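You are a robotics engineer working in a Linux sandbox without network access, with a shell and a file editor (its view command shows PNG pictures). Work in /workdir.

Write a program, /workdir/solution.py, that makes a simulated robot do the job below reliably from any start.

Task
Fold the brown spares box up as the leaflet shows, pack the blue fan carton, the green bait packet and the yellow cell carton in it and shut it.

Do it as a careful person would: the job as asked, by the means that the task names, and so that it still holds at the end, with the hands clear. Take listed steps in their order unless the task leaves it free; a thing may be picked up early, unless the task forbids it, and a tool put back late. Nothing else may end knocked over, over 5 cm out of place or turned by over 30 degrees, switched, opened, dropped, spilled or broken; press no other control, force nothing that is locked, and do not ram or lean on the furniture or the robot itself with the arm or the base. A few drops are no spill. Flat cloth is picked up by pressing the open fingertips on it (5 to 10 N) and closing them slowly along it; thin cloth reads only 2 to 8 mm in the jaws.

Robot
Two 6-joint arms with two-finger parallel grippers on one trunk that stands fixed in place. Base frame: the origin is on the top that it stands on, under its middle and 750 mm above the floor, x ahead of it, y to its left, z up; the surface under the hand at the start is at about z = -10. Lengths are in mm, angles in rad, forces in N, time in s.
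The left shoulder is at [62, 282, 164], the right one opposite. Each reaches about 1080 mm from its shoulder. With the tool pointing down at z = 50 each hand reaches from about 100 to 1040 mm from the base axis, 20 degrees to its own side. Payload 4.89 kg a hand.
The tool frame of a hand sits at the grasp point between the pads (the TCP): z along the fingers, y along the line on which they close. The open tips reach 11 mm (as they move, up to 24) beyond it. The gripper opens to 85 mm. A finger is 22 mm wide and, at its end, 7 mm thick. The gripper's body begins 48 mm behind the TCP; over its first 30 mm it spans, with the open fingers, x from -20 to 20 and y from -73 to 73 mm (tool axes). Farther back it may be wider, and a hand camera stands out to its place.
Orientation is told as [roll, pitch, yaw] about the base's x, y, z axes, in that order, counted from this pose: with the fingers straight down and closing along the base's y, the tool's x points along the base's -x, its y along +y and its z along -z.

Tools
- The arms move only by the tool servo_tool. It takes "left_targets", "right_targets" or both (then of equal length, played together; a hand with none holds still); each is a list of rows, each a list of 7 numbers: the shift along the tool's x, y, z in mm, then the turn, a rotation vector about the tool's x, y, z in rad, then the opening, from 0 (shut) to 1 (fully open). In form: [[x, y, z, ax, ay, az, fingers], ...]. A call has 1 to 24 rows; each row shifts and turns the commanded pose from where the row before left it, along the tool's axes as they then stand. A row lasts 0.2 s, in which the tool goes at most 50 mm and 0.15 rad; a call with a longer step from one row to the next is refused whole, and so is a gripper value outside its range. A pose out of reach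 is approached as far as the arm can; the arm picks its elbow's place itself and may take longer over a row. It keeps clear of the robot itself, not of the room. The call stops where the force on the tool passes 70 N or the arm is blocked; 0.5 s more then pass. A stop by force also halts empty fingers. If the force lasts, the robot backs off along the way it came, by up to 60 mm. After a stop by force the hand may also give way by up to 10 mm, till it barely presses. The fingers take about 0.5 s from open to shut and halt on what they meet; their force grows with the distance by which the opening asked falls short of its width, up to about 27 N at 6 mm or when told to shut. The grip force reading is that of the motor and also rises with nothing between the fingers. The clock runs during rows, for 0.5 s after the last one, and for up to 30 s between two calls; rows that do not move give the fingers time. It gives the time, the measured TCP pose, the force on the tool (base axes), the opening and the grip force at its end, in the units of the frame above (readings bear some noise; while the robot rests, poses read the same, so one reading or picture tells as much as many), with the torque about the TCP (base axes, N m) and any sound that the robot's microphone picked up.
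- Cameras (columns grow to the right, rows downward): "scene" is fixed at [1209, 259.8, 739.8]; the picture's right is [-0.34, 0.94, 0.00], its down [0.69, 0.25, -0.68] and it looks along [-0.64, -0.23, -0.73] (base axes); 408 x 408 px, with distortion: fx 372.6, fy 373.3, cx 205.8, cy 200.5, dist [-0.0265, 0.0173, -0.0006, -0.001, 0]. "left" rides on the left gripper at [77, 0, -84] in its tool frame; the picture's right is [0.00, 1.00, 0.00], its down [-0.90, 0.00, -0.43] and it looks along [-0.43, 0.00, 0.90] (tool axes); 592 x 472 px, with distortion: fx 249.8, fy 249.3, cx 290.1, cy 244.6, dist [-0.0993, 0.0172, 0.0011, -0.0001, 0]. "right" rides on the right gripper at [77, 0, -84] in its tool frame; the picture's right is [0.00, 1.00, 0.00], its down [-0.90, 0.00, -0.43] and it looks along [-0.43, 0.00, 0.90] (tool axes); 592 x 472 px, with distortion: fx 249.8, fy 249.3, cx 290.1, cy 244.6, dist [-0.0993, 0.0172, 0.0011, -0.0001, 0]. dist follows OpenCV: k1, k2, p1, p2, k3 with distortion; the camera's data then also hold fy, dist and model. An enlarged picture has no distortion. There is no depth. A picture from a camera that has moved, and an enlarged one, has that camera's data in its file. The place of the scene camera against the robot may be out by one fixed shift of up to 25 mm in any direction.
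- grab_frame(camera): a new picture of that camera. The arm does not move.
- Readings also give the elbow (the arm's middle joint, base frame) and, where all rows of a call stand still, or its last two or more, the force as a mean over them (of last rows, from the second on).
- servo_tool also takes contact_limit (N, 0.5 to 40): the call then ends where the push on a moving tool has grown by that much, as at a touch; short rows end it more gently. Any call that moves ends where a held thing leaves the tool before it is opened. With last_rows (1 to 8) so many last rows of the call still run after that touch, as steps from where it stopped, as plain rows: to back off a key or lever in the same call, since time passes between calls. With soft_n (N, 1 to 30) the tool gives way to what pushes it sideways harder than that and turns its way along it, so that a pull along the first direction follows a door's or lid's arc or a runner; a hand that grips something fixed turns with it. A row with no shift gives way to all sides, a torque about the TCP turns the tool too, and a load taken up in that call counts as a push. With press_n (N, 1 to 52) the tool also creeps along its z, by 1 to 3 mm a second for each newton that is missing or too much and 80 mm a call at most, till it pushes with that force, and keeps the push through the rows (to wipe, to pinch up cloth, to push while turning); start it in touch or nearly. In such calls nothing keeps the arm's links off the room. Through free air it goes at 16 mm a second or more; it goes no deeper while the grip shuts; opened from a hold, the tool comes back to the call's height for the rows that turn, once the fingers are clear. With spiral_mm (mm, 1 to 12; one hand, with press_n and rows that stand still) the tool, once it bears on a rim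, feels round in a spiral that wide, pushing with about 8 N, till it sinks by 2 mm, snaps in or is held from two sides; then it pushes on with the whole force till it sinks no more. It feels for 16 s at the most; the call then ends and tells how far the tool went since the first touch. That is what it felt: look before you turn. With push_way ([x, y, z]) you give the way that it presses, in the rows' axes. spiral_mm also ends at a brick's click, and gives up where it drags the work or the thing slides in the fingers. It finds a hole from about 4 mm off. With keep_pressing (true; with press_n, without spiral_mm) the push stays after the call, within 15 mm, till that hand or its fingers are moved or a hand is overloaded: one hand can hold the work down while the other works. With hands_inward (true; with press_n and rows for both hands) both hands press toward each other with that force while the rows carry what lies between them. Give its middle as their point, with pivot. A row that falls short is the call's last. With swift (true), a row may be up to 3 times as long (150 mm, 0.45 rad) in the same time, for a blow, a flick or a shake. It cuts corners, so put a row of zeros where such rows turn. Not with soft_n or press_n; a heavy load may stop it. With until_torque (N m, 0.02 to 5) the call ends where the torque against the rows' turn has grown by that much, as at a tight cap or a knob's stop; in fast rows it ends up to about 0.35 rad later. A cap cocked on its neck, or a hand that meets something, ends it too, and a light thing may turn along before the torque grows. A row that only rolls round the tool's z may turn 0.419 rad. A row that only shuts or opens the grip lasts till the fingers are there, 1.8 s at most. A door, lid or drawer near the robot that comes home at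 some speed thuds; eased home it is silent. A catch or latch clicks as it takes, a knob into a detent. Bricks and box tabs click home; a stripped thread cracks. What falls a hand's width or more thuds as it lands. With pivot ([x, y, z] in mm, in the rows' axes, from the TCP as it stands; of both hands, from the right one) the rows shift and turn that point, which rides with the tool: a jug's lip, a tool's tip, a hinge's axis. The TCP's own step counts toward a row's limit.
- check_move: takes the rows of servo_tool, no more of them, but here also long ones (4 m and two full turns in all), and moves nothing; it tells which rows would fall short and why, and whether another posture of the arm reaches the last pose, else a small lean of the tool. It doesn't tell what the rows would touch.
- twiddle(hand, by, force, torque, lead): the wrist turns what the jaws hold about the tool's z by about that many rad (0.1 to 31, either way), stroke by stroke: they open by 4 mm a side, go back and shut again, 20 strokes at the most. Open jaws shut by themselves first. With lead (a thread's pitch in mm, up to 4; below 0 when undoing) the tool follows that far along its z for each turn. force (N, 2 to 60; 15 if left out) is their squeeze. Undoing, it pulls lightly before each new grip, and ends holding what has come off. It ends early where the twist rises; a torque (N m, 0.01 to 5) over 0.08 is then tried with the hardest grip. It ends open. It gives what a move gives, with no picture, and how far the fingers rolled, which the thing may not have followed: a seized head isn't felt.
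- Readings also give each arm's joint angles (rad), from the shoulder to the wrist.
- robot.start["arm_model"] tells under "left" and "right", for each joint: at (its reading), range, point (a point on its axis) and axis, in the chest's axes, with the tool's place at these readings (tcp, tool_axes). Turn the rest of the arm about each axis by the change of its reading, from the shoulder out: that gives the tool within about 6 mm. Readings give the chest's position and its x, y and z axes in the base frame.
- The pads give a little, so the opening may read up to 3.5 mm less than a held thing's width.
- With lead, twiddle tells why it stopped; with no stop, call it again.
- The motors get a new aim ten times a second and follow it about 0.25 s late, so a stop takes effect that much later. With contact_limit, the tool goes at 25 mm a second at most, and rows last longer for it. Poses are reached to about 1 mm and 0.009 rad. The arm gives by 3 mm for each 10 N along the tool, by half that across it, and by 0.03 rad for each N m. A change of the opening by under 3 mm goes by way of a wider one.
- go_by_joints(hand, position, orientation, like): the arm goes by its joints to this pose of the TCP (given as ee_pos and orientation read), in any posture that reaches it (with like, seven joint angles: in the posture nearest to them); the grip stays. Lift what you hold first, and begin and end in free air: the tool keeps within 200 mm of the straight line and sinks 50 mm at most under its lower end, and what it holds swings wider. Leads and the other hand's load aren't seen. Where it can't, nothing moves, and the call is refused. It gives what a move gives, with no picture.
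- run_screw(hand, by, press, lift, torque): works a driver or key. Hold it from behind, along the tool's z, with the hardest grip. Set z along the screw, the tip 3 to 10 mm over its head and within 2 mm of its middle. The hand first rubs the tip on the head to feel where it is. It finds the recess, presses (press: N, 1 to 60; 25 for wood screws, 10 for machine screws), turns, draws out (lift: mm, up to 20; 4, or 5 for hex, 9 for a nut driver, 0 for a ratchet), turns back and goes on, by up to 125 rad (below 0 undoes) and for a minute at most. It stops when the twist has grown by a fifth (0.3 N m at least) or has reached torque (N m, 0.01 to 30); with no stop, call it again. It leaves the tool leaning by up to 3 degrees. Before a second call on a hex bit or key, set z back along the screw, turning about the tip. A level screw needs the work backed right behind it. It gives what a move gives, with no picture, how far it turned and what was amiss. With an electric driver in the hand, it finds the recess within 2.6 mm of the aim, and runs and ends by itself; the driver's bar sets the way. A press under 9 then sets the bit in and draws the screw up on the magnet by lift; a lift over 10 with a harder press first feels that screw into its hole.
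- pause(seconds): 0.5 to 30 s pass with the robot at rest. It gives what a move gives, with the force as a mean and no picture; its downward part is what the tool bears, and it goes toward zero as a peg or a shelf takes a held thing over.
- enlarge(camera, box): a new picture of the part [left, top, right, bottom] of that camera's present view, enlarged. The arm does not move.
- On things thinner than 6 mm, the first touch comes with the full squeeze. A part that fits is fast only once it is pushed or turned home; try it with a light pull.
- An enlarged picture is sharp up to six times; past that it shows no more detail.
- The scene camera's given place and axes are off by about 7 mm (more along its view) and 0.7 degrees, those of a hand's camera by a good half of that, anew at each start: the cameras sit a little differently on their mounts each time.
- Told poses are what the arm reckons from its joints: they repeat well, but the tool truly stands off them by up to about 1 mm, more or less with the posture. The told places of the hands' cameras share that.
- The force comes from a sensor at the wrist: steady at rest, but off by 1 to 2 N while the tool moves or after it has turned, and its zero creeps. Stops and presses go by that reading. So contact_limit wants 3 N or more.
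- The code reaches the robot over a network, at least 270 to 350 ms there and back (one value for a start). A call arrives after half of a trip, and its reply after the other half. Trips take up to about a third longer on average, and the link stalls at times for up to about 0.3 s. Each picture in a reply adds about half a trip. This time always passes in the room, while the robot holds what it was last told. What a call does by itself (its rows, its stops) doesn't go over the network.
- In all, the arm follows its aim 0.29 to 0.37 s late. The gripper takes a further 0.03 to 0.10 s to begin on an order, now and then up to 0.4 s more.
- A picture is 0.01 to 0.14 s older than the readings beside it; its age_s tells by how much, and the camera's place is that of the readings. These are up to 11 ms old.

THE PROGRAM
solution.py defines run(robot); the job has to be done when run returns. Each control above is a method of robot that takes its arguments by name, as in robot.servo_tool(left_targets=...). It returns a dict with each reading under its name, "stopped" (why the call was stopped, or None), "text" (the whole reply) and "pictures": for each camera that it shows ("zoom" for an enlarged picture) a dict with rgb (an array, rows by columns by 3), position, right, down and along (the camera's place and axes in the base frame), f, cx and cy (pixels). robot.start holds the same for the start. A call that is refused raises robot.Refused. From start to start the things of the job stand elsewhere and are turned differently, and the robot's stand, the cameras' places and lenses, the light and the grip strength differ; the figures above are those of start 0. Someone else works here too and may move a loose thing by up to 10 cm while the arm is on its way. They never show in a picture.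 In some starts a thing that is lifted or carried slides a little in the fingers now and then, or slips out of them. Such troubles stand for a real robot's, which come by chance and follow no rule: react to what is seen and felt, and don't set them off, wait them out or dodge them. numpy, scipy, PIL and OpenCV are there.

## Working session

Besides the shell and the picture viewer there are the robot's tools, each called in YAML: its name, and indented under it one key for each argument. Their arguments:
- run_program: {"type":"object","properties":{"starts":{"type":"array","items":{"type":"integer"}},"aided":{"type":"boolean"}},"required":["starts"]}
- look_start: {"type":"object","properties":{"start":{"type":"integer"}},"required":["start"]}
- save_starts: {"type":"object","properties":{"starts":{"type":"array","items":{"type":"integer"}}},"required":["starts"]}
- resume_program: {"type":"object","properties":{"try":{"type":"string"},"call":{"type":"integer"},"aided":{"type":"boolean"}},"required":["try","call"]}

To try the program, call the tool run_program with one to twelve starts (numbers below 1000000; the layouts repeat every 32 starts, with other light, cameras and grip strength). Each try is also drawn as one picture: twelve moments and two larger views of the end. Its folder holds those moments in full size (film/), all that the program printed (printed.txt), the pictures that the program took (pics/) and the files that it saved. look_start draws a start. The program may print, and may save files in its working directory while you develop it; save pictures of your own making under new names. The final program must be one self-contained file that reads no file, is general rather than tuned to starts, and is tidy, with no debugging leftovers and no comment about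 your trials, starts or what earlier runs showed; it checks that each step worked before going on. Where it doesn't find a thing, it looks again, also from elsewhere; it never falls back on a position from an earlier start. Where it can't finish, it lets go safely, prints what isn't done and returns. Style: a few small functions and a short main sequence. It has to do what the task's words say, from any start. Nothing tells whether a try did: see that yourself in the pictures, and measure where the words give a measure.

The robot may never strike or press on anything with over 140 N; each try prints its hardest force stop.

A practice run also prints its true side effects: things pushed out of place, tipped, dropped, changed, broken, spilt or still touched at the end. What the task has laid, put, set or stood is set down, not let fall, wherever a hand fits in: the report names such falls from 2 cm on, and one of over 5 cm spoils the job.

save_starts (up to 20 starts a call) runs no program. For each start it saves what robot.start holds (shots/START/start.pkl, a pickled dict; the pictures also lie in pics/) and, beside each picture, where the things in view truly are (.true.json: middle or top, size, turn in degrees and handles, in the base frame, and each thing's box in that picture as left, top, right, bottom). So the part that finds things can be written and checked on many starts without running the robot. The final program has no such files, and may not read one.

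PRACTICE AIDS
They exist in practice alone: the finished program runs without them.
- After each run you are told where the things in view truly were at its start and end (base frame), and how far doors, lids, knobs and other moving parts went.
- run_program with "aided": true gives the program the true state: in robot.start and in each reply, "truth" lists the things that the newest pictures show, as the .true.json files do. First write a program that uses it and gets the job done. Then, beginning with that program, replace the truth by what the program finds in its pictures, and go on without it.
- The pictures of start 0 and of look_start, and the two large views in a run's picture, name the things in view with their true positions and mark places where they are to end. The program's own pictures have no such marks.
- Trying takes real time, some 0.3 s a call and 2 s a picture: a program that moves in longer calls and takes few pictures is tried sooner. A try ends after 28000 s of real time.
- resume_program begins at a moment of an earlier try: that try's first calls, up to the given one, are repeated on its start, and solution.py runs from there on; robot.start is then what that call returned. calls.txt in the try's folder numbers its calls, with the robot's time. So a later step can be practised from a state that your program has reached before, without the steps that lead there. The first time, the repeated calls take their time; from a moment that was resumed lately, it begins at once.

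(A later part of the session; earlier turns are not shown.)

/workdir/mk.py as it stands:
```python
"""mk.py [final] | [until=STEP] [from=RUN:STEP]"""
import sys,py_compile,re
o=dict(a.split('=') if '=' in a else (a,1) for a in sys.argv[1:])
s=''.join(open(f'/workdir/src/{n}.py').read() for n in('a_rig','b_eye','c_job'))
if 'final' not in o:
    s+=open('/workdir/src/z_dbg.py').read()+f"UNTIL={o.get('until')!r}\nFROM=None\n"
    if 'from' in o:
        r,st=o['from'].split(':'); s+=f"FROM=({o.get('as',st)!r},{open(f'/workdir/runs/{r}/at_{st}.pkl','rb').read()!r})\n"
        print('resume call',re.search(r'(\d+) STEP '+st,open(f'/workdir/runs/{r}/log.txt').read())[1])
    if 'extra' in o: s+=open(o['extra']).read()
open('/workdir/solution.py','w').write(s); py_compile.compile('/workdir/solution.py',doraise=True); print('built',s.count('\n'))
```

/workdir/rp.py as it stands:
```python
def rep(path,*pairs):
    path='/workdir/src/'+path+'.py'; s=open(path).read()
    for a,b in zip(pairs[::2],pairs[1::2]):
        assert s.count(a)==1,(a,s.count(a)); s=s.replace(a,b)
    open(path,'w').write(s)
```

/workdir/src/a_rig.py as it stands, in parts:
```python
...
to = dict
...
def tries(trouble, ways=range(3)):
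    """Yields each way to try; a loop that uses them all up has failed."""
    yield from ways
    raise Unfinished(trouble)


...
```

```bash
cd /workdir && python - <<'E'
from rp import rep
rep('c_job',"    for where in tries(f'the {item.name} is not found', ((400, 0, 280, 30), (600, 60, 280, 60), (740, 120, 250, 250), (330, 100, 280, 90))):",
"    for where in tries(f'the {item.name} is not found', LOOKOUTS):",
"UPRIGHT = to(","LOOKOUTS = (400, 0, 280, 30), (400, 40, 280, 270), (740, 120, 250, 250), (600, 60, 280, 60), (330, 100, 280, 90)\nUPRIGHT = to(",
"to(y=-53.5)","to(y=-55.5)")
E
python mk.py
```

```text
built 889
```

run_program:
  starts: [55,35,43,44,49,50,51,53,62,59,77,87]

```text
start 55: the program ran to its end; ended at 952 s after 307 calls; force stops 0; side effects: none; picture: runs/058_start55/film.png
truly, at the start (base frame, mm): brown spares box middle [801.0, 47.0, -8.0], turned 61.0 degrees; blue fan carton middle [451.0, -34.0, 11.0], turned 155.0 degrees; brown spares box inside top [799.0, 48.0, -7.0], turned 61.0 degrees; green bait packet middle [420.0, -114.0, 11.0], turned 159.0 degrees; yellow cell carton middle [390.0, -193.0, 12.0], turned 162.0 degrees; box leaflet middle [779.0, -301.0, 123.0], turned 177.0 degrees; brown spares box lid flap middle [592.0, 161.0, -8.0], turned to 0.0 degrees (shut 90.0, open 0.0); brown spares box lid middle [657.0, 125.0, -8.0], turned to -0.0 degrees (shut 90.0, open 0.0); brown spares box right lid wing middle [700.0, 208.0, -8.0], turned to 0.0 degrees (shut 90.0, open 0.0); brown spares box left lid wing middle [610.0, 44.0, -8.0], turned to 0.0 degrees (shut 90.0, open 0.0); brown spares box back wall middle [727.0, 87.0, -8.0], turned to -0.0 degrees (shut 90.0, open 0.0);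 brown spares box right back ear middle [777.0, 178.0, -8.0], turned to 0.0 degrees (shut 90.0, open 0.0); brown spares box left back ear middle [678.0, -4.0, -8.0], turned to 0.0 degrees (shut 90.0, open 0.0); brown spares box right side middle [851.0, 138.0, -8.0], turned to 0.0 degrees (shut 90.0, open 0.0); brown spares box left side middle [751.0, -45.0, -8.0], turned to -0.0 degrees (shut 90.0, open 0.0); narrow parts board middle [420.0, -114.0, -4.0], turned 159.0 degrees
truly, at the end (base frame, mm): brown spares box middle [728.0, 124.0, -8.0], turned -20.0 degrees; blue fan carton middle [691.0, 122.0, 2.0], turned 159.0 degrees; brown spares box inside top [729.0, 126.0, -7.0], turned -20.0 degrees; green bait packet middle [763.0, 141.0, 2.0], turned 73.0 degrees; yellow cell carton middle [756.0, 93.0, 3.0], turned 69.0 degrees; brown spares box wall top middle [708.0, 69.0, 37.0], turned to 85.9 degrees (shut 90.0, open 0.0); brown spares box back wall middle [750.0, 183.0, 14.0], turned to 87.2 degrees (shut 90.0, open 0.0); brown spares box lid middle [731.0, 131.0, 37.0], turned to 92.4 degrees (shut 90.0, open 0.0); brown spares box lid flap middle [711.0, 77.0, 19.0], turned to 86.8 degrees (shut 90.0, open 0.0); brown spares box front wall middle [707.0, 66.0, 14.0], turned to 89.4 degrees (shut 90.0, open 0.0); brown spares box inner wall middle [710.0, 73.0, 15.0], turned to 93.4 degrees (shut 90.0, open 0.0); brown spares box left back ear middle [695.0, 198.0, 14.0], turned to 89.4 degrees (shut 90.0, open 0.0); brown spares box right back ear middle [801.0, 160.0, 14.0], turned to 89.3 degrees (shut 90.0, open 0.0); brown spares box left lid wing middle [659.0, 154.0, 21.0], turned to 96.4 degrees (shut 90.0, open 0.0); brown spares box right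 lid wing middle [801.0, 103.0, 21.0], turned to 95.7 degrees (shut 90.0, open 0.0); brown spares box left side middle [652.0, 152.0, 14.0], turned to 89.9 degrees (shut 90.0, open 0.0)
truly, parts that move: brown spares box lid flap turns from 90 (shut) to 0 (open) degrees: 0 at the start, 0 to 108.3 on the way, 86.8 at the end; brown spares box lid turns from 90 (shut) to 0 (open) degrees: -0 at the start, -0.5 to 92.4 on the way, 92.4 at the end; brown spares box right lid wing turns from 90 (shut) to 0 (open) degrees: 0 at the start, 0 to 162.9 on the way, 95.7 at the end; brown spares box left lid wing turns from 90 (shut) to 0 (open) degrees: 0 at the start, 0 to 163.1 on the way, 96.4 at the end; brown spares box back wall turns from 90 (shut) to 0 (open) degrees: -0 at the start, -0.2 to 90.6 on the way, 87.2 at the end; brown spares box right back ear turns from 90 (shut) to 0 (open) degrees: 0 at the start, -31 to 155.8 on the way, 89.3 at the end; brown spares box left back ear turns from 90 (shut) to 0 (open) degrees: 0 at the start, -46.3 to 159.5 on the way, 89.4 at the end; brown spares box right side turns from 90 (shut) to 0 (open) degrees: 0 at the start, 0 to 147.4 on the way, 89.4 at the end
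307 The box is folded, packed and shut.

start 35: the program ran to its end; ended at 953 s after 308 calls; force stops 0; side effects: none; picture: runs/058_start35/film.png
truly, at the start (base frame, mm): brown spares box middle [811.0, 56.0, -8.0], turned -172.0 degrees; blue fan carton middle [309.0, 42.0, 11.0], turned -141.0 degrees; brown spares box inside top [811.0, 54.0, -7.0], turned -172.0 degrees; green bait packet middle [366.0, -21.0, 11.0], turned -137.0 degrees; yellow cell carton middle [424.0, -83.0, 12.0], turned -134.0 degrees; box leaflet middle [782.0, -357.0, 123.0], turned -168.0 degrees; brown spares box right front ear middle [695.0, 127.0, -8.0], turned to -0.0 degrees (shut 90.0, open 0.0); brown spares box inner wall middle [791.0, 190.0, -8.0], turned to 0.0 degrees (shut 90.0, open 0.0); brown spares box lid flap middle [845.0, -179.0, -8.0], turned to 0.0 degrees (shut 90.0, open 0.0); brown spares box wall top middle [795.0, 165.0, -8.0], turned to -0.0 degrees (shut 90.0, open 0.0); brown spares box right side middle [708.0, 41.0, -8.0], turned to -0.0 degrees (shut 90.0, open 0.0); brown spares box right lid wing middle [742.0, -121.0, -8.0], turned to 0.0 degrees (shut 90.0, open 0.0); brown spares box front wall middle [799.0, 140.0, -8.0], turned to -0.0 degrees (shut 90.0, open 0.0); brown spares box lid middle [834.0, -105.0, -8.0], turned to -0.0 degrees (shut 90.0, open 0.0); brown spares box right back ear middle [720.0, -42.0, -8.0], turned to 0.0 degrees (shut 90.0, open 0.0); brown spares box left front ear middle [901.0, 157.0, -8.0], turned to -0.0 degrees (shut 90.0, open 0.0)
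truly, at the end (base frame, mm): brown spares box middle [725.0, 125.0, -8.0], turned -20.0 degrees; blue fan carton middle [689.0, 124.0, 2.0], turned -109.0 degrees; brown spares box inside top [726.0, 127.0, -7.0], turned -20.0 degrees; green bait packet middle [760.0, 143.0, 2.0], turned -110.0 degrees; yellow cell carton middle [752.0, 93.0, 3.0], turned -111.0 degrees; brown spares box wall top middle [705.0, 70.0, 37.0], turned to 87.6 degrees (shut 90.0, open 0.0); brown spares box back wall middle [747.0, 184.0, 14.0], turned to 87.2 degrees (shut 90.0, open 0.0); brown spares box lid middle [728.0, 132.0, 37.0], turned to 92.5 degrees (shut 90.0, open 0.0); brown spares box lid flap middle [708.0, 78.0, 19.0], turned to 86.9 degrees (shut 90.0, open 0.0); brown spares box front wall middle [704.0, 67.0, 14.0], turned to 89.3 degrees (shut 90.0, open 0.0); brown spares box inner wall middle [706.0, 74.0, 15.0], turned to 91.5 degrees (shut 90.0, open 0.0); brown spares box left back ear middle [693.0, 200.0, 14.0], turned to 89.3 degrees (shut 90.0, open 0.0); brown spares box right back ear middle [798.0, 160.0, 14.0], turned to 89.4 degrees (shut 90.0, open 0.0); brown spares box left lid wing middle [657.0, 155.0, 21.0], turned to 97.5 degrees (shut 90.0, open 0.0); brown spares box right lid wing middle [797.0, 103.0, 20.0], turned to 96.4 degrees (shut 90.0, open 0.0); brown spares box left side middle [649.0, 154.0, 14.0], turned to 89.5 degrees (shut 90.0, open 0.0)
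truly, parts that move: brown spares box right front ear turns from 90 (shut) to 0 (open) degrees: -0 at the start, -44.8 to 135.8 on the way, 89.6 at the end; brown spares box inner wall turns from 90 (shut) to 0 (open) degrees: 0 at the start, -1.2 to 109.9 on the way, 91.5 at the end; brown spares box lid flap turns from 90 (shut) to 0 (open) degrees: 0 at the start, 0 to 107 on the way, 86.9 at the end; brown spares box wall top turns from 90 (shut) to 0 (open) degrees: -0 at the start, -0 to 98.4 on the way, 87.6 at the end; brown spares box right side turns from 90 (shut) to 0 (open) degrees: -0 at the start, -0 to 150.7 on the way, 89.7 at the end; brown spares box right lid wing turns from 90 (shut) to 0 (open) degrees: 0 at the start, 0 to 163.3 on the way, 96.4 at the end; brown spares box front wall turns from 90 (shut) to 0 (open) degrees: -0 at the start, -0.1 to 90.5 on the way, 89.3 at the end; brown spares box lid turns from 90 (shut) to 0 (open) degrees: -0 at the start, -0.4 to 92.5 on the way, 92.5 at the end
308 The box is folded, packed and shut.

start 43: the program ran to its end; ended at 946 s after 298 calls; force stops 0; side effects: none; picture: runs/058_start43/film.png
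truly, at the start (base frame, mm): brown spares box middle [738.0, 49.0, -8.0], turned 121.0 degrees; blue fan carton middle [417.0, 53.0, 11.0], turned 160.0 degrees; brown spares box inside top [737.0, 48.0, -7.0], turned 121.0 degrees; green bait packet middle [393.0, -28.0, 11.0], turned 163.0 degrees; yellow cell carton middle [369.0, -110.0, 12.0], turned 167.0 degrees; brown spares box right front ear middle [760.0, 182.0, -8.0], turned to -0.0 degrees (shut 90.0, open 0.0); brown spares box lid flap middle [534.0, -72.0, -8.0], turned to 0.0 degrees (shut 90.0, open 0.0); brown spares box left lid wing middle [643.0, -116.0, -8.0], turned to 0.0 degrees (shut 90.0, open 0.0); brown spares box right side middle [685.0, 138.0, -8.0], turned to -0.0 degrees (shut 90.0, open 0.0); brown spares box lid middle [598.0, -35.0, -8.0], turned to -0.0 degrees (shut 90.0, open 0.0); narrow parts board middle [393.0, -28.0, -4.0], turned 163.0 degrees; brown spares box left back ear middle [719.0, -83.0, -8.0], turned to 0.0 degrees (shut 90.0, open 0.0); brown spares box right back ear middle [613.0, 95.0, -8.0], turned to 0.0 degrees (shut 90.0, open 0.0); brown spares box right lid wing middle [548.0, 45.0, -8.0], turned to 0.0 degrees (shut 90.0, open 0.0); brown spares box back wall middle [666.0, 6.0, -8.0], turned to -0.0 degrees (shut 90.0, open 0.0); brown spares box wall top middle [833.0, 105.0, -8.0], turned to -0.0 degrees (shut 90.0, open 0.0)
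truly, at the end (base frame, mm): brown spares box middle [726.0, 125.0, -8.0], turned -20.0 degrees; blue fan carton middle [689.0, 125.0, 2.0], turned 160.0 degrees; brown spares box inside top [726.0, 127.0, -7.0], turned -20.0 degrees; green bait packet middle [762.0, 144.0, 2.0], turned 70.0 degrees; yellow cell carton middle [754.0, 96.0, 3.0], turned 70.0 degrees; brown spares box wall top middle [706.0, 70.0, 37.0], turned to 85.1 degrees (shut 90.0, open 0.0); brown spares box back wall middle [747.0, 184.0, 14.0], turned to 87.2 degrees (shut 90.0, open 0.0); brown spares box lid middle [728.0, 132.0, 37.0], turned to 92.3 degrees (shut 90.0, open 0.0); brown spares box lid flap middle [709.0, 78.0, 19.0], turned to 87.0 degrees (shut 90.0, open 0.0); brown spares box front wall middle [705.0, 67.0, 14.0], turned to 89.4 degrees (shut 90.0, open 0.0); brown spares box left back ear middle [693.0, 199.0, 14.0], turned to 89.4 degrees (shut 90.0, open 0.0); brown spares box inner wall middle [707.0, 74.0, 15.0], turned to 94.1 degrees (shut 90.0, open 0.0); brown spares box right back ear middle [798.0, 161.0, 14.0], turned to 89.4 degrees (shut 90.0, open 0.0); brown spares box left lid wing middle [656.0, 155.0, 21.0], turned to 96.6 degrees (shut 90.0, open 0.0); brown spares box right lid wing middle [798.0, 104.0, 21.0], turned to 95.2 degrees (shut 90.0, open 0.0); brown spares box left side middle [649.0, 153.0, 14.0], turned to 89.8 degrees (shut 90.0, open 0.0)
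truly, parts that move: brown spares box right front ear turns from 90 (shut) to 0 (open) degrees: -0 at the start, -49.4 to 136.8 on the way, 89.6 at the end; brown spares box lid flap turns from 90 (shut) to 0 (open) degrees: 0 at the start, -0.2 to 108.4 on the way, 87 at the end; brown spares box left lid wing turns from 90 (shut) to 0 (open) degrees: 0 at the start, 0 to 163.3 on the way, 96.6 at the end; brown spares box right side turns from 90 (shut) to 0 (open) degrees: -0 at the start, -0 to 151.8 on the way, 89.8 at the end; brown spares box lid turns from 90 (shut) to 0 (open) degrees: -0 at the start, -0.4 to 92.4 on the way, 92.3 at the end; brown spares box left back ear turns from 90 (shut) to 0 (open) degrees: 0 at the start, -48.3 to 155.8 on the way, 89.4 at the end; brown spares box right back ear turns from 90 (shut) to 0 (open) degrees: 0 at the start, -49.4 to 158.7 on the way, 89.4 at the end; brown spares box right lid wing turns from 90 (shut) to 0 (open) degrees: 0 at the start, 0 to 160.9 on the way, 95.2 at the end
298 The box is folded, packed and shut.

start 44: the program ran to its end; ended at 928 s after 299 calls; force stops 0; side effects: none; picture: runs/058_start44/film.png
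truly, at the start (base frame, mm): brown spares box middle [794.0, 37.0, -8.0], turned 88.0 degrees; blue fan carton middle [313.0, -1.0, 11.0], turned -60.0 degrees; brown spares box inside top [792.0, 37.0, -7.0], turned 88.0 degrees; green bait packet middle [384.0, 46.0, 11.0], turned -57.0 degrees; yellow cell carton middle [456.0, 92.0, 12.0], turned -54.0 degrees; brown spares box right lid wing middle [631.0, 136.0, -8.0], turned to 0.0 degrees (shut 90.0, open 0.0); brown spares box left lid wing middle [625.0, -51.0, -8.0], turned to 0.0 degrees (shut 90.0, open 0.0); brown spares box right back ear middle [714.0, 144.0, -8.0], turned to 0.0 degrees (shut 90.0, open 0.0); brown spares box left back ear middle [707.0, -64.0, -8.0], turned to 0.0 degrees (shut 90.0, open 0.0); brown spares box lid flap middle [556.0, 45.0, -8.0], turned to 0.0 degrees (shut 90.0, open 0.0); box leaflet middle [840.0, -264.0, 123.0], turned -159.0 degrees; brown spares box lid middle [631.0, 42.0, -8.0], turned to -0.0 degrees (shut 90.0, open 0.0); brown spares box right side middle [798.0, 141.0, -8.0], turned to -0.0 degrees (shut 90.0, open 0.0); narrow parts board middle [384.0, 46.0, -4.0], turned -57.0 degrees; brown spares box left side middle [790.0, -67.0, -8.0], turned to -0.0 degrees (shut 90.0, open 0.0); brown spares box back wall middle [710.0, 40.0, -8.0], turned to -0.0 degrees (shut 90.0, open 0.0)
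truly, at the end (base frame, mm): brown spares box middle [727.0, 124.0, -8.0], turned -20.0 degrees; blue fan carton middle [688.0, 120.0, 2.0], turned -110.0 degrees; brown spares box inside top [727.0, 126.0, -7.0], turned -20.0 degrees; green bait packet middle [760.0, 140.0, 2.0], turned -111.0 degrees; yellow cell carton middle [753.0, 93.0, 3.0], turned -110.0 degrees; brown spares box wall top middle [707.0, 69.0, 37.0], turned to 87.6 degrees (shut 90.0, open 0.0); brown spares box back wall middle [748.0, 183.0, 14.0], turned to 87.2 degrees (shut 90.0, open 0.0); brown spares box lid middle [729.0, 131.0, 37.0], turned to 92.3 degrees (shut 90.0, open 0.0); brown spares box lid flap middle [710.0, 77.0, 19.0], turned to 86.9 degrees (shut 90.0, open 0.0); brown spares box front wall middle [706.0, 66.0, 14.0], turned to 89.3 degrees (shut 90.0, open 0.0); brown spares box inner wall middle [708.0, 72.0, 15.0], turned to 91.7 degrees (shut 90.0, open 0.0); brown spares box left back ear middle [694.0, 198.0, 14.0], turned to 89.4 degrees (shut 90.0, open 0.0); brown spares box right back ear middle [800.0, 160.0, 14.0], turned to 89.4 degrees (shut 90.0, open 0.0); brown spares box left lid wing middle [658.0, 154.0, 21.0], turned to 96.3 degrees (shut 90.0, open 0.0); brown spares box right lid wing middle [799.0, 102.0, 21.0], turned to 96.9 degrees (shut 90.0, open 0.0); brown spares box left side middle [650.0, 152.0, 14.0], turned to 89.9 degrees (shut 90.0, open 0.0)
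truly, parts that move: brown spares box right lid wing turns from 90 (shut) to 0 (open) degrees: 0 at the start, 0 to 164.1 on the way, 96.9 at the end; brown spares box left lid wing turns from 90 (shut) to 0 (open) degrees: 0 at the start, 0 to 162.7 on the way, 96.3 at the end; brown spares box right back ear turns from 90 (shut) to 0 (open) degrees: 0 at the start, -42.5 to 154.4 on the way, 89.4 at the end; brown spares box left back ear turns from 90 (shut) to 0 (open) degrees: 0 at the start, -49.2 to 159.7 on the way, 89.4 at the end; brown spares box lid flap turns from 90 (shut) to 0 (open) degrees: 0 at the start, 0 to 109.5 on the way, 86.9 at the end; brown spares box lid turns from 90 (shut) to 0 (open) degrees: -0 at the start, -0.6 to 92.5 on the way, 92.3 at the end; brown spares box right side turns from 90 (shut) to 0 (open) degrees: -0 at the start, -0 to 150 on the way, 89.8 at the end; brown spares box left side turns from 90 (shut) to 0 (open) degrees: -0 at the start, -0 to 151.8 on the way, 89.9 at the end
299 The box is folded, packed and shut.

start 49: the program ran to its end; ended at 960 s after 304 calls; force stops 0; side effects: none; picture: runs/058_start49/film.png
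truly, at the start (base frame, mm): brown spares box middle [696.0, 58.0, -8.0], turned 22.0 degrees; blue fan carton middle [469.0, -35.0, 11.0], turned 89.0 degrees; brown spares box inside top [695.0, 59.0, -7.0], turned 22.0 degrees; green bait packet middle [384.0, -39.0, 11.0], turned 93.0 degrees; yellow cell carton middle [300.0, -43.0, 12.0], turned 96.0 degrees; box leaflet middle [640.0, -366.0, 123.0], turned -168.0 degrees; brown spares box lid flap middle [605.0, 277.0, -8.0], turned to -0.0 degrees (shut 90.0, open 0.0); brown spares box lid middle [633.0, 208.0, -8.0], turned to -0.0 degrees (shut 90.0, open 0.0); brown spares box right lid wing middle [719.0, 247.0, -8.0], turned to 0.0 degrees (shut 90.0, open 0.0); brown spares box left lid wing middle [546.0, 175.0, -8.0], turned to 0.0 degrees (shut 90.0, open 0.0); brown spares box back wall middle [664.0, 135.0, -8.0], turned to -0.0 degrees (shut 90.0, open 0.0); brown spares box right back ear middle [760.0, 175.0, -8.0], turned to 0.0 degrees (shut 90.0, open 0.0); brown spares box left front ear middle [633.0, -62.0, -8.0], turned to -0.0 degrees (shut 90.0, open 0.0); brown spares box left back ear middle [568.0, 95.0, -8.0], turned to 0.0 degrees (shut 90.0, open 0.0); brown spares box right side middle [792.0, 97.0, -8.0], turned to 0.0 degrees (shut 90.0, open 0.0); narrow parts board middle [384.0, -39.0, -4.0], turned 93.0 degrees
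truly, at the end (base frame, mm): brown spares box middle [728.0, 124.0, -8.0], turned -20.0 degrees; blue fan carton middle [689.0, 121.0, 2.0], turned 69.0 degrees; brown spares box inside top [728.0, 126.0, -7.0], turned -20.0 degrees; green bait packet middle [762.0, 140.0, 2.0], turned 70.0 degrees; yellow cell carton middle [754.0, 93.0, 3.0], turned 70.0 degrees; brown spares box wall top middle [708.0, 69.0, 37.0], turned to 84.9 degrees (shut 90.0, open 0.0); brown spares box back wall middle [749.0, 183.0, 14.0], turned to 87.2 degrees (shut 90.0, open 0.0); brown spares box lid middle [730.0, 131.0, 37.0], turned to 92.3 degrees (shut 90.0, open 0.0); brown spares box lid flap middle [711.0, 77.0, 19.0], turned to 87.0 degrees (shut 90.0, open 0.0); brown spares box front wall middle [707.0, 66.0, 14.0], turned to 89.4 degrees (shut 90.0, open 0.0); brown spares box inner wall middle [709.0, 72.0, 15.0], turned to 94.3 degrees (shut 90.0, open 0.0); brown spares box left back ear middle [694.0, 198.0, 14.0], turned to 89.4 degrees (shut 90.0, open 0.0); brown spares box right back ear middle [800.0, 160.0, 14.0], turned to 89.4 degrees (shut 90.0, open 0.0); brown spares box left lid wing middle [658.0, 153.0, 21.0], turned to 95.9 degrees (shut 90.0, open 0.0); brown spares box right lid wing middle [800.0, 103.0, 21.0], turned to 95.9 degrees (shut 90.0, open 0.0); brown spares box left side middle [651.0, 151.0, 14.0], turned to 89.8 degrees (shut 90.0, open 0.0)
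truly, parts that move: brown spares box lid flap turns from 90 (shut) to 0 (open) degrees: -0 at the start, -0.1 to 103.1 on the way, 87 at the end; brown spares box lid turns from 90 (shut) to 0 (open) degrees: -0 at the start, -0.5 to 92.4 on the way, 92.3 at the end; brown spares box right lid wing turns from 90 (shut) to 0 (open) degrees: 0 at the start, 0 to 162.6 on the way, 95.9 at the end; brown spares box left lid wing turns from 90 (shut) to 0 (open) degrees: 0 at the start, 0 to 162.3 on the way, 95.9 at the end; brown spares box back wall turns from 90 (shut) to 0 (open) degrees: -0 at the start, -0.5 to 90.6 on the way, 87.2 at the end; brown spares box right back ear turns from 90 (shut) to 0 (open) degrees: 0 at the start, -33.8 to 155.2 on the way, 89.4 at the end; brown spares box left front ear turns from 90 (shut) to 0 (open) degrees: -0 at the start, -46.9 to 135.9 on the way, 89.6 at the end; brown spares box left back ear turns from 90 (shut) to 0 (open) degrees: 0 at the start, -46.8 to 159.1 on the way, 89.4 at the end
304 The box is folded, packed and shut.

start 50: the program ran to its end; ended at 989 s after 309 calls; force stops 0; side effects: none; picture: runs/058_start50/film.png
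truly, at the start (base frame, mm): brown spares box middle [798.0, 29.0, -8.0], turned -151.0 degrees; blue fan carton middle [473.0, 50.0, 11.0], turned 168.0 degrees; brown spares box inside top [798.0, 27.0, -7.0], turned -151.0 degrees; green bait packet middle [460.0, -34.0, 11.0], turned 171.0 degrees; yellow cell carton middle [446.0, -118.0, 12.0], turned 174.0 degrees; box leaflet middle [634.0, -366.0, 123.0], turned 179.0 degrees; brown spares box inner wall middle [731.0, 147.0, -8.0], turned to 0.0 degrees (shut 90.0, open 0.0); narrow parts board middle [460.0, -34.0, -4.0], turned 171.0 degrees; brown spares box right back ear middle [748.0, -95.0, -8.0], turned to 0.0 degrees (shut 90.0, open 0.0); brown spares box wall top middle [744.0, 125.0, -8.0], turned to -0.0 degrees (shut 90.0, open 0.0); brown spares box right front ear middle [664.0, 53.0, -8.0], turned to -0.0 degrees (shut 90.0, open 0.0); brown spares box right lid wing middle [798.0, -162.0, -8.0], turned to 0.0 degrees (shut 90.0, open 0.0); brown spares box front wall middle [756.0, 102.0, -8.0], turned to -0.0 degrees (shut 90.0, open 0.0); brown spares box right side middle [707.0, -22.0, -8.0], turned to -0.0 degrees (shut 90.0, open 0.0); brown spares box left front ear middle [846.0, 155.0, -8.0], turned to -0.0 degrees (shut 90.0, open 0.0); brown spares box back wall middle [839.0, -45.0, -8.0], turned to -0.0 degrees (shut 90.0, open 0.0)
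truly, at the end (base frame, mm): brown spares box middle [725.0, 126.0, -8.0], turned -19.0 degrees; blue fan carton middle [688.0, 123.0, 2.0], turned 160.0 degrees; brown spares box inside top [725.0, 128.0, -7.0], turned -19.0 degrees; green bait packet middle [759.0, 144.0, 2.0], turned 70.0 degrees; yellow cell carton middle [752.0, 96.0, 3.0], turned 70.0 degrees; brown spares box wall top middle [705.0, 71.0, 37.0], turned to 87.7 degrees (shut 90.0, open 0.0); brown spares box back wall middle [746.0, 185.0, 14.0], turned to 87.2 degrees (shut 90.0, open 0.0); brown spares box lid middle [727.0, 133.0, 37.0], turned to 92.5 degrees (shut 90.0, open 0.0); brown spares box lid flap middle [708.0, 78.0, 19.0], turned to 86.1 degrees (shut 90.0, open 0.0); brown spares box front wall middle [704.0, 68.0, 14.0], turned to 89.4 degrees (shut 90.0, open 0.0); brown spares box inner wall middle [707.0, 74.0, 15.0], turned to 92.4 degrees (shut 90.0, open 0.0); brown spares box right back ear middle [797.0, 162.0, 14.0], turned to 89.4 degrees (shut 90.0, open 0.0); brown spares box left back ear middle [691.0, 200.0, 14.0], turned to 89.4 degrees (shut 90.0, open 0.0); brown spares box right lid wing middle [797.0, 105.0, 20.0], turned to 95.5 degrees (shut 90.0, open 0.0); brown spares box left lid wing middle [656.0, 155.0, 20.0], turned to 96.7 degrees (shut 90.0, open 0.0); brown spares box right side middle [802.0, 99.0, 14.0], turned to 89.7 degrees (shut 90.0, open 0.0)
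truly, parts that move: brown spares box inner wall turns from 90 (shut) to 0 (open) degrees: 0 at the start, 0 to 109.2 on the way, 92.4 at the end; brown spares box right back ear turns from 90 (shut) to 0 (open) degrees: 0 at the start, -39.6 to 155.6 on the way, 89.4 at the end; brown spares box wall top turns from 90 (shut) to 0 (open) degrees: -0 at the start, -0 to 98.4 on the way, 87.7 at the end; brown spares box right front ear turns from 90 (shut) to 0 (open) degrees: -0 at the start, -39.7 to 136.1 on the way, 89.6 at the end; brown spares box right lid wing turns from 90 (shut) to 0 (open) degrees: 0 at the start, 0 to 161.7 on the way, 95.5 at the end; brown spares box front wall turns from 90 (shut) to 0 (open) degrees: -0 at the start, -0.1 to 90.6 on the way, 89.4 at the end; brown spares box right side turns from 90 (shut) to 0 (open) degrees: -0 at the start, -0 to 149.4 on the way, 89.7 at the end; brown spares box left front ear turns from 90 (shut) to 0 (open) degrees: -0 at the start, -31.6 to 137 on the way, 89.6 at the end
309 The box is folded, packed and shut.

start 51: the program ran to its end; ended at 957 s after 307 calls; force stops 0; side effects: none; picture: runs/058_start51/film.png
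truly, at the start (base frame, mm): brown spares box middle [726.0, -6.0, -8.0], turned -102.0 degrees; blue fan carton middle [398.0, -107.0, 11.0], turned 12.0 degrees; brown spares box inside top [728.0, -6.0, -7.0], turned -102.0 degrees; green bait packet middle [376.0, -25.0, 11.0], turned 15.0 degrees; yellow cell carton middle [354.0, 57.0, 12.0], turned 18.0 degrees; box leaflet middle [690.0, -352.0, 123.0], turned -160.0 degrees; brown spares box right side middle [704.0, -108.0, -8.0], turned to -0.0 degrees (shut 90.0, open 0.0); brown spares box right front ear middle [619.0, -89.0, -8.0], turned to -0.0 degrees (shut 90.0, open 0.0); brown spares box right back ear middle [786.0, -125.0, -8.0], turned to 0.0 degrees (shut 90.0, open 0.0); brown spares box right lid wing middle [868.0, -133.0, -8.0], turned to 0.0 degrees (shut 90.0, open 0.0); brown spares box left front ear middle [663.0, 114.0, -8.0], turned to -0.0 degrees (shut 90.0, open 0.0); brown spares box front wall middle [643.0, 12.0, -8.0], turned to -0.0 degrees (shut 90.0, open 0.0); brown spares box wall top middle [618.0, 17.0, -8.0], turned to -0.0 degrees (shut 90.0, open 0.0); brown spares box back wall middle [808.0, -24.0, -8.0], turned to -0.0 degrees (shut 90.0, open 0.0); brown spares box inner wall middle [593.0, 23.0, -8.0], turned to 0.0 degrees (shut 90.0, open 0.0); brown spares box left side middle [748.0, 96.0, -8.0], turned to -0.0 degrees (shut 90.0, open 0.0)
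truly, at the end (base frame, mm): brown spares box middle [728.0, 125.0, -8.0], turned -20.0 degrees; blue fan carton middle [691.0, 123.0, 2.0], turned -20.0 degrees; brown spares box inside top [729.0, 127.0, -7.0], turned -20.0 degrees; green bait packet middle [761.0, 140.0, 2.0], turned -110.0 degrees; yellow cell carton middle [755.0, 91.0, 3.0], turned -110.0 degrees; brown spares box wall top middle [708.0, 70.0, 37.0], turned to 84.2 degrees (shut 90.0, open 0.0); brown spares box back wall middle [750.0, 184.0, 14.0], turned to 87.2 degrees (shut 90.0, open 0.0); brown spares box lid middle [731.0, 132.0, 37.0], turned to 92.3 degrees (shut 90.0, open 0.0); brown spares box lid flap middle [711.0, 78.0, 19.0], turned to 85.8 degrees (shut 90.0, open 0.0); brown spares box front wall middle [707.0, 67.0, 14.0], turned to 89.4 degrees (shut 90.0, open 0.0); brown spares box inner wall middle [709.0, 73.0, 15.0], turned to 96.2 degrees (shut 90.0, open 0.0); brown spares box left back ear middle [696.0, 199.0, 14.0], turned to 89.4 degrees (shut 90.0, open 0.0); brown spares box right back ear middle [801.0, 161.0, 14.0], turned to 89.4 degrees (shut 90.0, open 0.0); brown spares box left lid wing middle [659.0, 155.0, 21.0], turned to 96.4 degrees (shut 90.0, open 0.0); brown spares box right lid wing middle [800.0, 103.0, 21.0], turned to 96.5 degrees (shut 90.0, open 0.0); brown spares box left side middle [652.0, 153.0, 14.0], turned to 89.9 degrees (shut 90.0, open 0.0)
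truly, parts that move: brown spares box right side turns from 90 (shut) to 0 (open) degrees: -0 at the start, -0 to 148.5 on the way, 89.8 at the end; brown spares box right front ear turns from 90 (shut) to 0 (open) degrees: -0 at the start, -36 to 134.9 on the way, 89.6 at the end; brown spares box right back ear turns from 90 (shut) to 0 (open) degrees: 0 at the start, -36 to 157.6 on the way, 89.4 at the end; brown spares box right lid wing turns from 90 (shut) to 0 (open) degrees: 0 at the start, 0 to 164.1 on the way, 96.5 at the end; brown spares box left front ear turns from 90 (shut) to 0 (open) degrees: -0 at the start, -44.8 to 135.9 on the way, 89.6 at the end; brown spares box front wall turns from 90 (shut) to 0 (open) degrees: -0 at the start, -0.1 to 90.5 on the way, 89.4 at the end; brown spares box wall top turns from 90 (shut) to 0 (open) degrees: -0 at the start, -0 to 98 on the way, 84.2 at the end; brown spares box back wall turns from 90 (shut) to 0 (open) degrees: -0 at the start, -0.2 to 90.6 on the way, 87.2 at the end
307 The box is folded, packed and shut.

start 53: the program ran to its end; ended at 953 s after 308 calls; force stops 0; side effects: none; picture: runs/058_start53/film.png
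truly, at the start (base frame, mm): brown spares box middle [775.0, 29.0, -8.0], turned -122.0 degrees; blue fan carton middle [555.0, 61.0, 11.0], turned 88.0 degrees; brown spares box inside top [776.0, 28.0, -7.0], turned -122.0 degrees; green bait packet middle [470.0, 59.0, 11.0], turned 92.0 degrees; yellow cell carton middle [385.0, 56.0, 12.0], turned 95.0 degrees; box leaflet middle [654.0, -268.0, 123.0], turned 179.0 degrees; brown spares box right side middle [720.0, -60.0, -8.0], turned to -0.0 degrees (shut 90.0, open 0.0); brown spares box right front ear middle [646.0, -14.0, -8.0], turned to -0.0 degrees (shut 90.0, open 0.0); brown spares box right back ear middle [791.0, -104.0, -8.0], turned to 0.0 degrees (shut 90.0, open 0.0); brown spares box inner wall middle [659.0, 100.0, -8.0], turned to 0.0 degrees (shut 90.0, open 0.0); brown spares box left front ear middle [755.0, 163.0, -8.0], turned to -0.0 degrees (shut 90.0, open 0.0); brown spares box wall top middle [681.0, 87.0, -8.0], turned to -0.0 degrees (shut 90.0, open 0.0); brown spares box front wall middle [703.0, 73.0, -8.0], turned to -0.0 degrees (shut 90.0, open 0.0); brown spares box right lid wing middle [866.0, -138.0, -8.0], turned to 0.0 degrees (shut 90.0, open 0.0); narrow parts board middle [470.0, 59.0, -4.0], turned 92.0 degrees; brown spares box left side middle [829.0, 117.0, -8.0], turned to -0.0 degrees (shut 90.0, open 0.0)
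truly, at the end (base frame, mm): brown spares box middle [728.0, 125.0, -8.0], turned -20.0 degrees; blue fan carton middle [688.0, 124.0, 2.0], turned 69.0 degrees; brown spares box inside top [728.0, 127.0, -7.0], turned -20.0 degrees; green bait packet middle [762.0, 144.0, 2.0], turned 70.0 degrees; yellow cell carton middle [754.0, 96.0, 3.0], turned 70.0 degrees; brown spares box wall top middle [707.0, 70.0, 37.0], turned to 85.7 degrees (shut 90.0, open 0.0); brown spares box back wall middle [749.0, 184.0, 14.0], turned to 87.2 degrees (shut 90.0, open 0.0); brown spares box lid middle [730.0, 132.0, 37.0], turned to 92.3 degrees (shut 90.0, open 0.0); brown spares box lid flap middle [710.0, 78.0, 19.0], turned to 87.1 degrees (shut 90.0, open 0.0); brown spares box front wall middle [706.0, 67.0, 14.0], turned to 89.4 degrees (shut 90.0, open 0.0); brown spares box inner wall middle [709.0, 74.0, 15.0], turned to 93.4 degrees (shut 90.0, open 0.0); brown spares box left back ear middle [695.0, 200.0, 14.0], turned to 89.4 degrees (shut 90.0, open 0.0); brown spares box right back ear middle [801.0, 161.0, 14.0], turned to 89.4 degrees (shut 90.0, open 0.0); brown spares box left lid wing middle [659.0, 155.0, 21.0], turned to 96.1 degrees (shut 90.0, open 0.0); brown spares box right lid wing middle [800.0, 104.0, 21.0], turned to 95.5 degrees (shut 90.0, open 0.0); brown spares box left side middle [651.0, 154.0, 14.0], turned to 89.6 degrees (shut 90.0, open 0.0)
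truly, parts that move: brown spares box right side turns from 90 (shut) to 0 (open) degrees: -0 at the start, -0 to 149.1 on the way, 89.7 at the end; brown spares box right front ear turns from 90 (shut) to 0 (open) degrees: -0 at the start, -38.5 to 136.4 on the way, 89.6 at the end; brown spares box right back ear turns from 90 (shut) to 0 (open) degrees: 0 at the start, -38.4 to 156.6 on the way, 89.4 at the end; brown spares box inner wall turns from 90 (shut) to 0 (open) degrees: 0 at the start, -1.5 to 109.3 on the way, 93.4 at the end; brown spares box left front ear turns from 90 (shut) to 0 (open) degrees: -0 at the start, -37.5 to 135.8 on the way, 89.6 at the end; brown spares box wall top turns from 90 (shut) to 0 (open) degrees: -0 at the start, -0 to 98.6 on the way, 85.7 at the end; brown spares box front wall turns from 90 (shut) to 0 (open) degrees: -0 at the start, -0.1 to 90.6 on the way, 89.4 at the end; brown spares box right lid wing turns from 90 (shut) to 0 (open) degrees: 0 at the start, 0 to 161.7 on the way, 95.5 at the end
308 The box is folded, packed and shut.

start 62: the program ran to its end; ended at 922 s after 284 calls; force stops 0; side effects: none; picture: runs/058_start62/film.png
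truly, at the start (base frame, mm): brown spares box middle [750.0, -50.0, -8.0], turned -17.0 degrees; blue fan carton middle [437.0, 0.0, 11.0], turned 1.0 degrees; brown spares box inside top [751.0, -48.0, -7.0], turned -17.0 degrees; green bait packet middle [431.0, 85.0, 11.0], turned 4.0 degrees; yellow cell carton middle [425.0, 170.0, 12.0], turned 8.0 degrees; box leaflet middle [697.0, -368.0, 123.0], turned -169.0 degrees; brown spares box left front ear middle [625.0, -102.0, -8.0], turned to -0.0 degrees (shut 90.0, open 0.0); brown spares box left lid wing middle [709.0, 136.0, -8.0], turned to 0.0 degrees (shut 90.0, open 0.0); brown spares box inner wall middle [711.0, -179.0, -8.0], turned to 0.0 degrees (shut 90.0, open 0.0); brown spares box wall top middle [718.0, -155.0, -8.0], turned to -0.0 degrees (shut 90.0, open 0.0); narrow parts board middle [431.0, 85.0, -4.0], turned 4.0 degrees; brown spares box left back ear middle [675.0, 61.0, -8.0], turned to 0.0 degrees (shut 90.0, open 0.0); brown spares box front wall middle [726.0, -130.0, -8.0], turned to -0.0 degrees (shut 90.0, open 0.0); brown spares box left side middle [651.0, -19.0, -8.0], turned to -0.0 degrees (shut 90.0, open 0.0); brown spares box lid flap middle [820.0, 178.0, -8.0], turned to 0.0 degrees (shut 90.0, open 0.0); brown spares box lid middle [798.0, 107.0, -8.0], turned to -0.0 degrees (shut 90.0, open 0.0)
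truly, at the end (base frame, mm): brown spares box middle [733.0, 124.0, -8.0], turned -21.0 degrees; blue fan carton middle [694.0, 122.0, 2.0], turned -22.0 degrees; brown spares box inside top [733.0, 125.0, -7.0], turned -21.0 degrees; green bait packet middle [768.0, 140.0, 2.0], turned -110.0 degrees; yellow cell carton middle [760.0, 92.0, 3.0], turned -110.0 degrees; brown spares box wall top middle [712.0, 69.0, 37.0], turned to 84.2 degrees (shut 90.0, open 0.0); brown spares box back wall middle [755.0, 182.0, 14.0], turned to 87.2 degrees (shut 90.0, open 0.0); brown spares box lid middle [735.0, 130.0, 37.0], turned to 92.3 degrees (shut 90.0, open 0.0); brown spares box lid flap middle [715.0, 77.0, 19.0], turned to 86.6 degrees (shut 90.0, open 0.0); brown spares box front wall middle [711.0, 66.0, 14.0], turned to 89.4 degrees (shut 90.0, open 0.0); brown spares box inner wall middle [713.0, 72.0, 15.0], turned to 95.4 degrees (shut 90.0, open 0.0); brown spares box left back ear middle [701.0, 198.0, 14.0], turned to 89.4 degrees (shut 90.0, open 0.0); brown spares box right back ear middle [806.0, 159.0, 14.0], turned to 89.3 degrees (shut 90.0, open 0.0); brown spares box left lid wing middle [664.0, 154.0, 21.0], turned to 95.8 degrees (shut 90.0, open 0.0); brown spares box right lid wing middle [805.0, 101.0, 21.0], turned to 95.9 degrees (shut 90.0, open 0.0); brown spares box left side middle [656.0, 152.0, 14.0], turned to 89.7 degrees (shut 90.0, open 0.0)
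truly, parts that move: brown spares box left front ear turns from 90 (shut) to 0 (open) degrees: -0 at the start, -41.8 to 135.6 on the way, 89.6 at the end; brown spares box left lid wing turns from 90 (shut) to 0 (open) degrees: 0 at the start, 0 to 162.2 on the way, 95.8 at the end; brown spares box inner wall turns from 90 (shut) to 0 (open) degrees: 0 at the start, 0 to 109.2 on the way, 95.4 at the end; brown spares box wall top turns from 90 (shut) to 0 (open) degrees: -0 at the start, -0 to 97.7 on the way, 84.2 at the end; brown spares box left back ear turns from 90 (shut) to 0 (open) degrees: 0 at the start, -41.7 to 158.4 on the way, 89.4 at the end; brown spares box front wall turns from 90 (shut) to 0 (open) degrees: -0 at the start, -0.1 to 90.5 on the way, 89.4 at the end; brown spares box left side turns from 90 (shut) to 0 (open) degrees: -0 at the start, -0 to 149.8 on the way, 89.7 at the end; brown spares box lid flap turns from 90 (shut) to 0 (open) degrees: 0 at the start, 0 to 105.7 on the way, 86.6 at the end
284 The box is folded, packed and shut.

start 59: the program ran to its end; ended at 932 s after 305 calls; force stops 0; side effects: none; picture: runs/058_start59/film.png
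truly, at the start (base frame, mm): brown spares box middle [765.0, 71.0, -8.0], turned -118.0 degrees; blue fan carton middle [482.0, 20.0, 11.0], turned 179.0 degrees; brown spares box inside top [767.0, 70.0, -7.0], turned -118.0 degrees; green bait packet middle [486.0, -65.0, 11.0], turned -177.0 degrees; yellow cell carton middle [490.0, -150.0, 12.0], turned -174.0 degrees; brown spares box inner wall middle [645.0, 134.0, -8.0], turned to 0.0 degrees (shut 90.0, open 0.0); brown spares box wall top middle [668.0, 122.0, -8.0], turned to -0.0 degrees (shut 90.0, open 0.0); brown spares box front wall middle [690.0, 110.0, -8.0], turned to -0.0 degrees (shut 90.0, open 0.0); brown spares box left front ear middle [737.0, 204.0, -8.0], turned to -0.0 degrees (shut 90.0, open 0.0); brown spares box right front ear middle [640.0, 19.0, -8.0], turned to -0.0 degrees (shut 90.0, open 0.0); brown spares box left side middle [814.0, 163.0, -8.0], turned to -0.0 degrees (shut 90.0, open 0.0); narrow parts board middle [486.0, -65.0, -4.0], turned -177.0 degrees; brown spares box right side middle [717.0, -21.0, -8.0], turned to -0.0 degrees (shut 90.0, open 0.0); brown spares box back wall middle [840.0, 32.0, -8.0], turned to -0.0 degrees (shut 90.0, open 0.0); brown spares box left back ear middle [887.0, 124.0, -8.0], turned to 0.0 degrees (shut 90.0, open 0.0); box leaflet middle [812.0, -303.0, 123.0], turned -172.0 degrees
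truly, at the end (base frame, mm): brown spares box middle [730.0, 123.0, -8.0], turned -20.0 degrees; blue fan carton middle [695.0, 121.0, 2.0], turned 160.0 degrees; brown spares box inside top [731.0, 125.0, -7.0], turned -20.0 degrees; green bait packet middle [764.0, 142.0, 2.0], turned 71.0 degrees; yellow cell carton middle [758.0, 92.0, 3.0], turned 71.0 degrees; brown spares box wall top middle [710.0, 68.0, 37.0], turned to 86.3 degrees (shut 90.0, open 0.0); brown spares box back wall middle [752.0, 182.0, 14.0], turned to 87.2 degrees (shut 90.0, open 0.0); brown spares box lid middle [733.0, 130.0, 37.0], turned to 92.4 degrees (shut 90.0, open 0.0); brown spares box lid flap middle [713.0, 76.0, 19.0], turned to 86.9 degrees (shut 90.0, open 0.0); brown spares box front wall middle [709.0, 65.0, 14.0], turned to 89.4 degrees (shut 90.0, open 0.0); brown spares box inner wall middle [712.0, 72.0, 15.0], turned to 93.0 degrees (shut 90.0, open 0.0); brown spares box right back ear middle [803.0, 159.0, 14.0], turned to 89.4 degrees (shut 90.0, open 0.0); brown spares box left back ear middle [697.0, 197.0, 14.0], turned to 89.4 degrees (shut 90.0, open 0.0); brown spares box right lid wing middle [802.0, 102.0, 21.0], turned to 96.3 degrees (shut 90.0, open 0.0); brown spares box left lid wing middle [661.0, 153.0, 21.0], turned to 96.8 degrees (shut 90.0, open 0.0); brown spares box right side middle [807.0, 96.0, 14.0], turned to 90.0 degrees (shut 90.0, open 0.0)
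truly, parts that move: brown spares box inner wall turns from 90 (shut) to 0 (open) degrees: 0 at the start, 0 to 109.6 on the way, 93 at the end; brown spares box wall top turns from 90 (shut) to 0 (open) degrees: -0 at the start, -0 to 98.1 on the way, 86.3 at the end; brown spares box front wall turns from 90 (shut) to 0 (open) degrees: -0 at the start, -0.1 to 90.5 on the way, 89.4 at the end; brown spares box left front ear turns from 90 (shut) to 0 (open) degrees: -0 at the start, -44.5 to 134.8 on the way, 89.6 at the end; brown spares box right front ear turns from 90 (shut) to 0 (open) degrees: -0 at the start, -40.3 to 135.7 on the way, 89.6 at the end; brown spares box left side turns from 90 (shut) to 0 (open) degrees: -0 at the start, -0 to 150.6 on the way, 90 at the end; brown spares box right side turns from 90 (shut) to 0 (open) degrees: -0 at the start, -0 to 149.5 on the way, 90 at the end; brown spares box back wall turns from 90 (shut) to 0 (open) degrees: -0 at the start, -0.2 to 90.6 on the way, 87.2 at the end
305 The box is folded, packed and shut.

start 77: the program ran to its end; ended at 949 s after 300 calls; force stops 0; side effects: none; picture: runs/058_start77/film.png
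truly, at the start (base frame, mm): brown spares box middle [740.0, 63.0, -8.0], turned -81.0 degrees; blue fan carton middle [395.0, -109.0, 11.0], turned -108.0 degrees; brown spares box inside top [741.0, 63.0, -7.0], turned -81.0 degrees; green bait packet middle [477.0, -130.0, 11.0], turned -104.0 degrees; yellow cell carton middle [560.0, -151.0, 12.0], turned -101.0 degrees; box leaflet middle [693.0, -347.0, 123.0], turned -180.0 degrees; brown spares box left front ear middle [637.0, 152.0, -8.0], turned to -0.0 degrees (shut 90.0, open 0.0); brown spares box left side middle [723.0, 166.0, -8.0], turned to -0.0 degrees (shut 90.0, open 0.0); brown spares box wall top middle [631.0, 45.0, -8.0], turned to -0.0 degrees (shut 90.0, open 0.0); brown spares box inner wall middle [606.0, 41.0, -8.0], turned to 0.0 degrees (shut 90.0, open 0.0); brown spares box front wall middle [657.0, 49.0, -8.0], turned to -0.0 degrees (shut 90.0, open 0.0); brown spares box left back ear middle [806.0, 179.0, -8.0], turned to 0.0 degrees (shut 90.0, open 0.0); brown spares box back wall middle [823.0, 76.0, -8.0], turned to -0.0 degrees (shut 90.0, open 0.0); brown spares box left lid wing middle [889.0, 182.0, -8.0], turned to 0.0 degrees (shut 90.0, open 0.0); brown spares box right front ear middle [671.0, -54.0, -8.0], turned to -0.0 degrees (shut 90.0, open 0.0); narrow parts board middle [477.0, -130.0, -4.0], turned -104.0 degrees
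truly, at the end (base frame, mm): brown spares box middle [726.0, 125.0, -8.0], turned -20.0 degrees; blue fan carton middle [689.0, 124.0, 2.0], turned -111.0 degrees; brown spares box inside top [726.0, 127.0, -7.0], turned -20.0 degrees; green bait packet middle [761.0, 143.0, 2.0], turned -111.0 degrees; yellow cell carton middle [753.0, 95.0, 3.0], turned -112.0 degrees; brown spares box wall top middle [705.0, 70.0, 37.0], turned to 88.6 degrees (shut 90.0, open 0.0); brown spares box back wall middle [748.0, 184.0, 14.0], turned to 87.2 degrees (shut 90.0, open 0.0); brown spares box lid middle [728.0, 132.0, 37.0], turned to 92.5 degrees (shut 90.0, open 0.0); brown spares box lid flap middle [708.0, 78.0, 19.0], turned to 85.5 degrees (shut 90.0, open 0.0); brown spares box front wall middle [704.0, 67.0, 14.0], turned to 89.4 degrees (shut 90.0, open 0.0); brown spares box inner wall middle [706.0, 73.0, 15.0], turned to 91.9 degrees (shut 90.0, open 0.0); brown spares box left back ear middle [693.0, 199.0, 14.0], turned to 89.4 degrees (shut 90.0, open 0.0); brown spares box right back ear middle [799.0, 160.0, 14.0], turned to 89.4 degrees (shut 90.0, open 0.0); brown spares box left lid wing middle [657.0, 155.0, 20.0], turned to 97.1 degrees (shut 90.0, open 0.0); brown spares box right lid wing middle [797.0, 103.0, 20.0], turned to 97.6 degrees (shut 90.0, open 0.0); brown spares box left side middle [649.0, 154.0, 14.0], turned to 90.0 degrees (shut 90.0, open 0.0)
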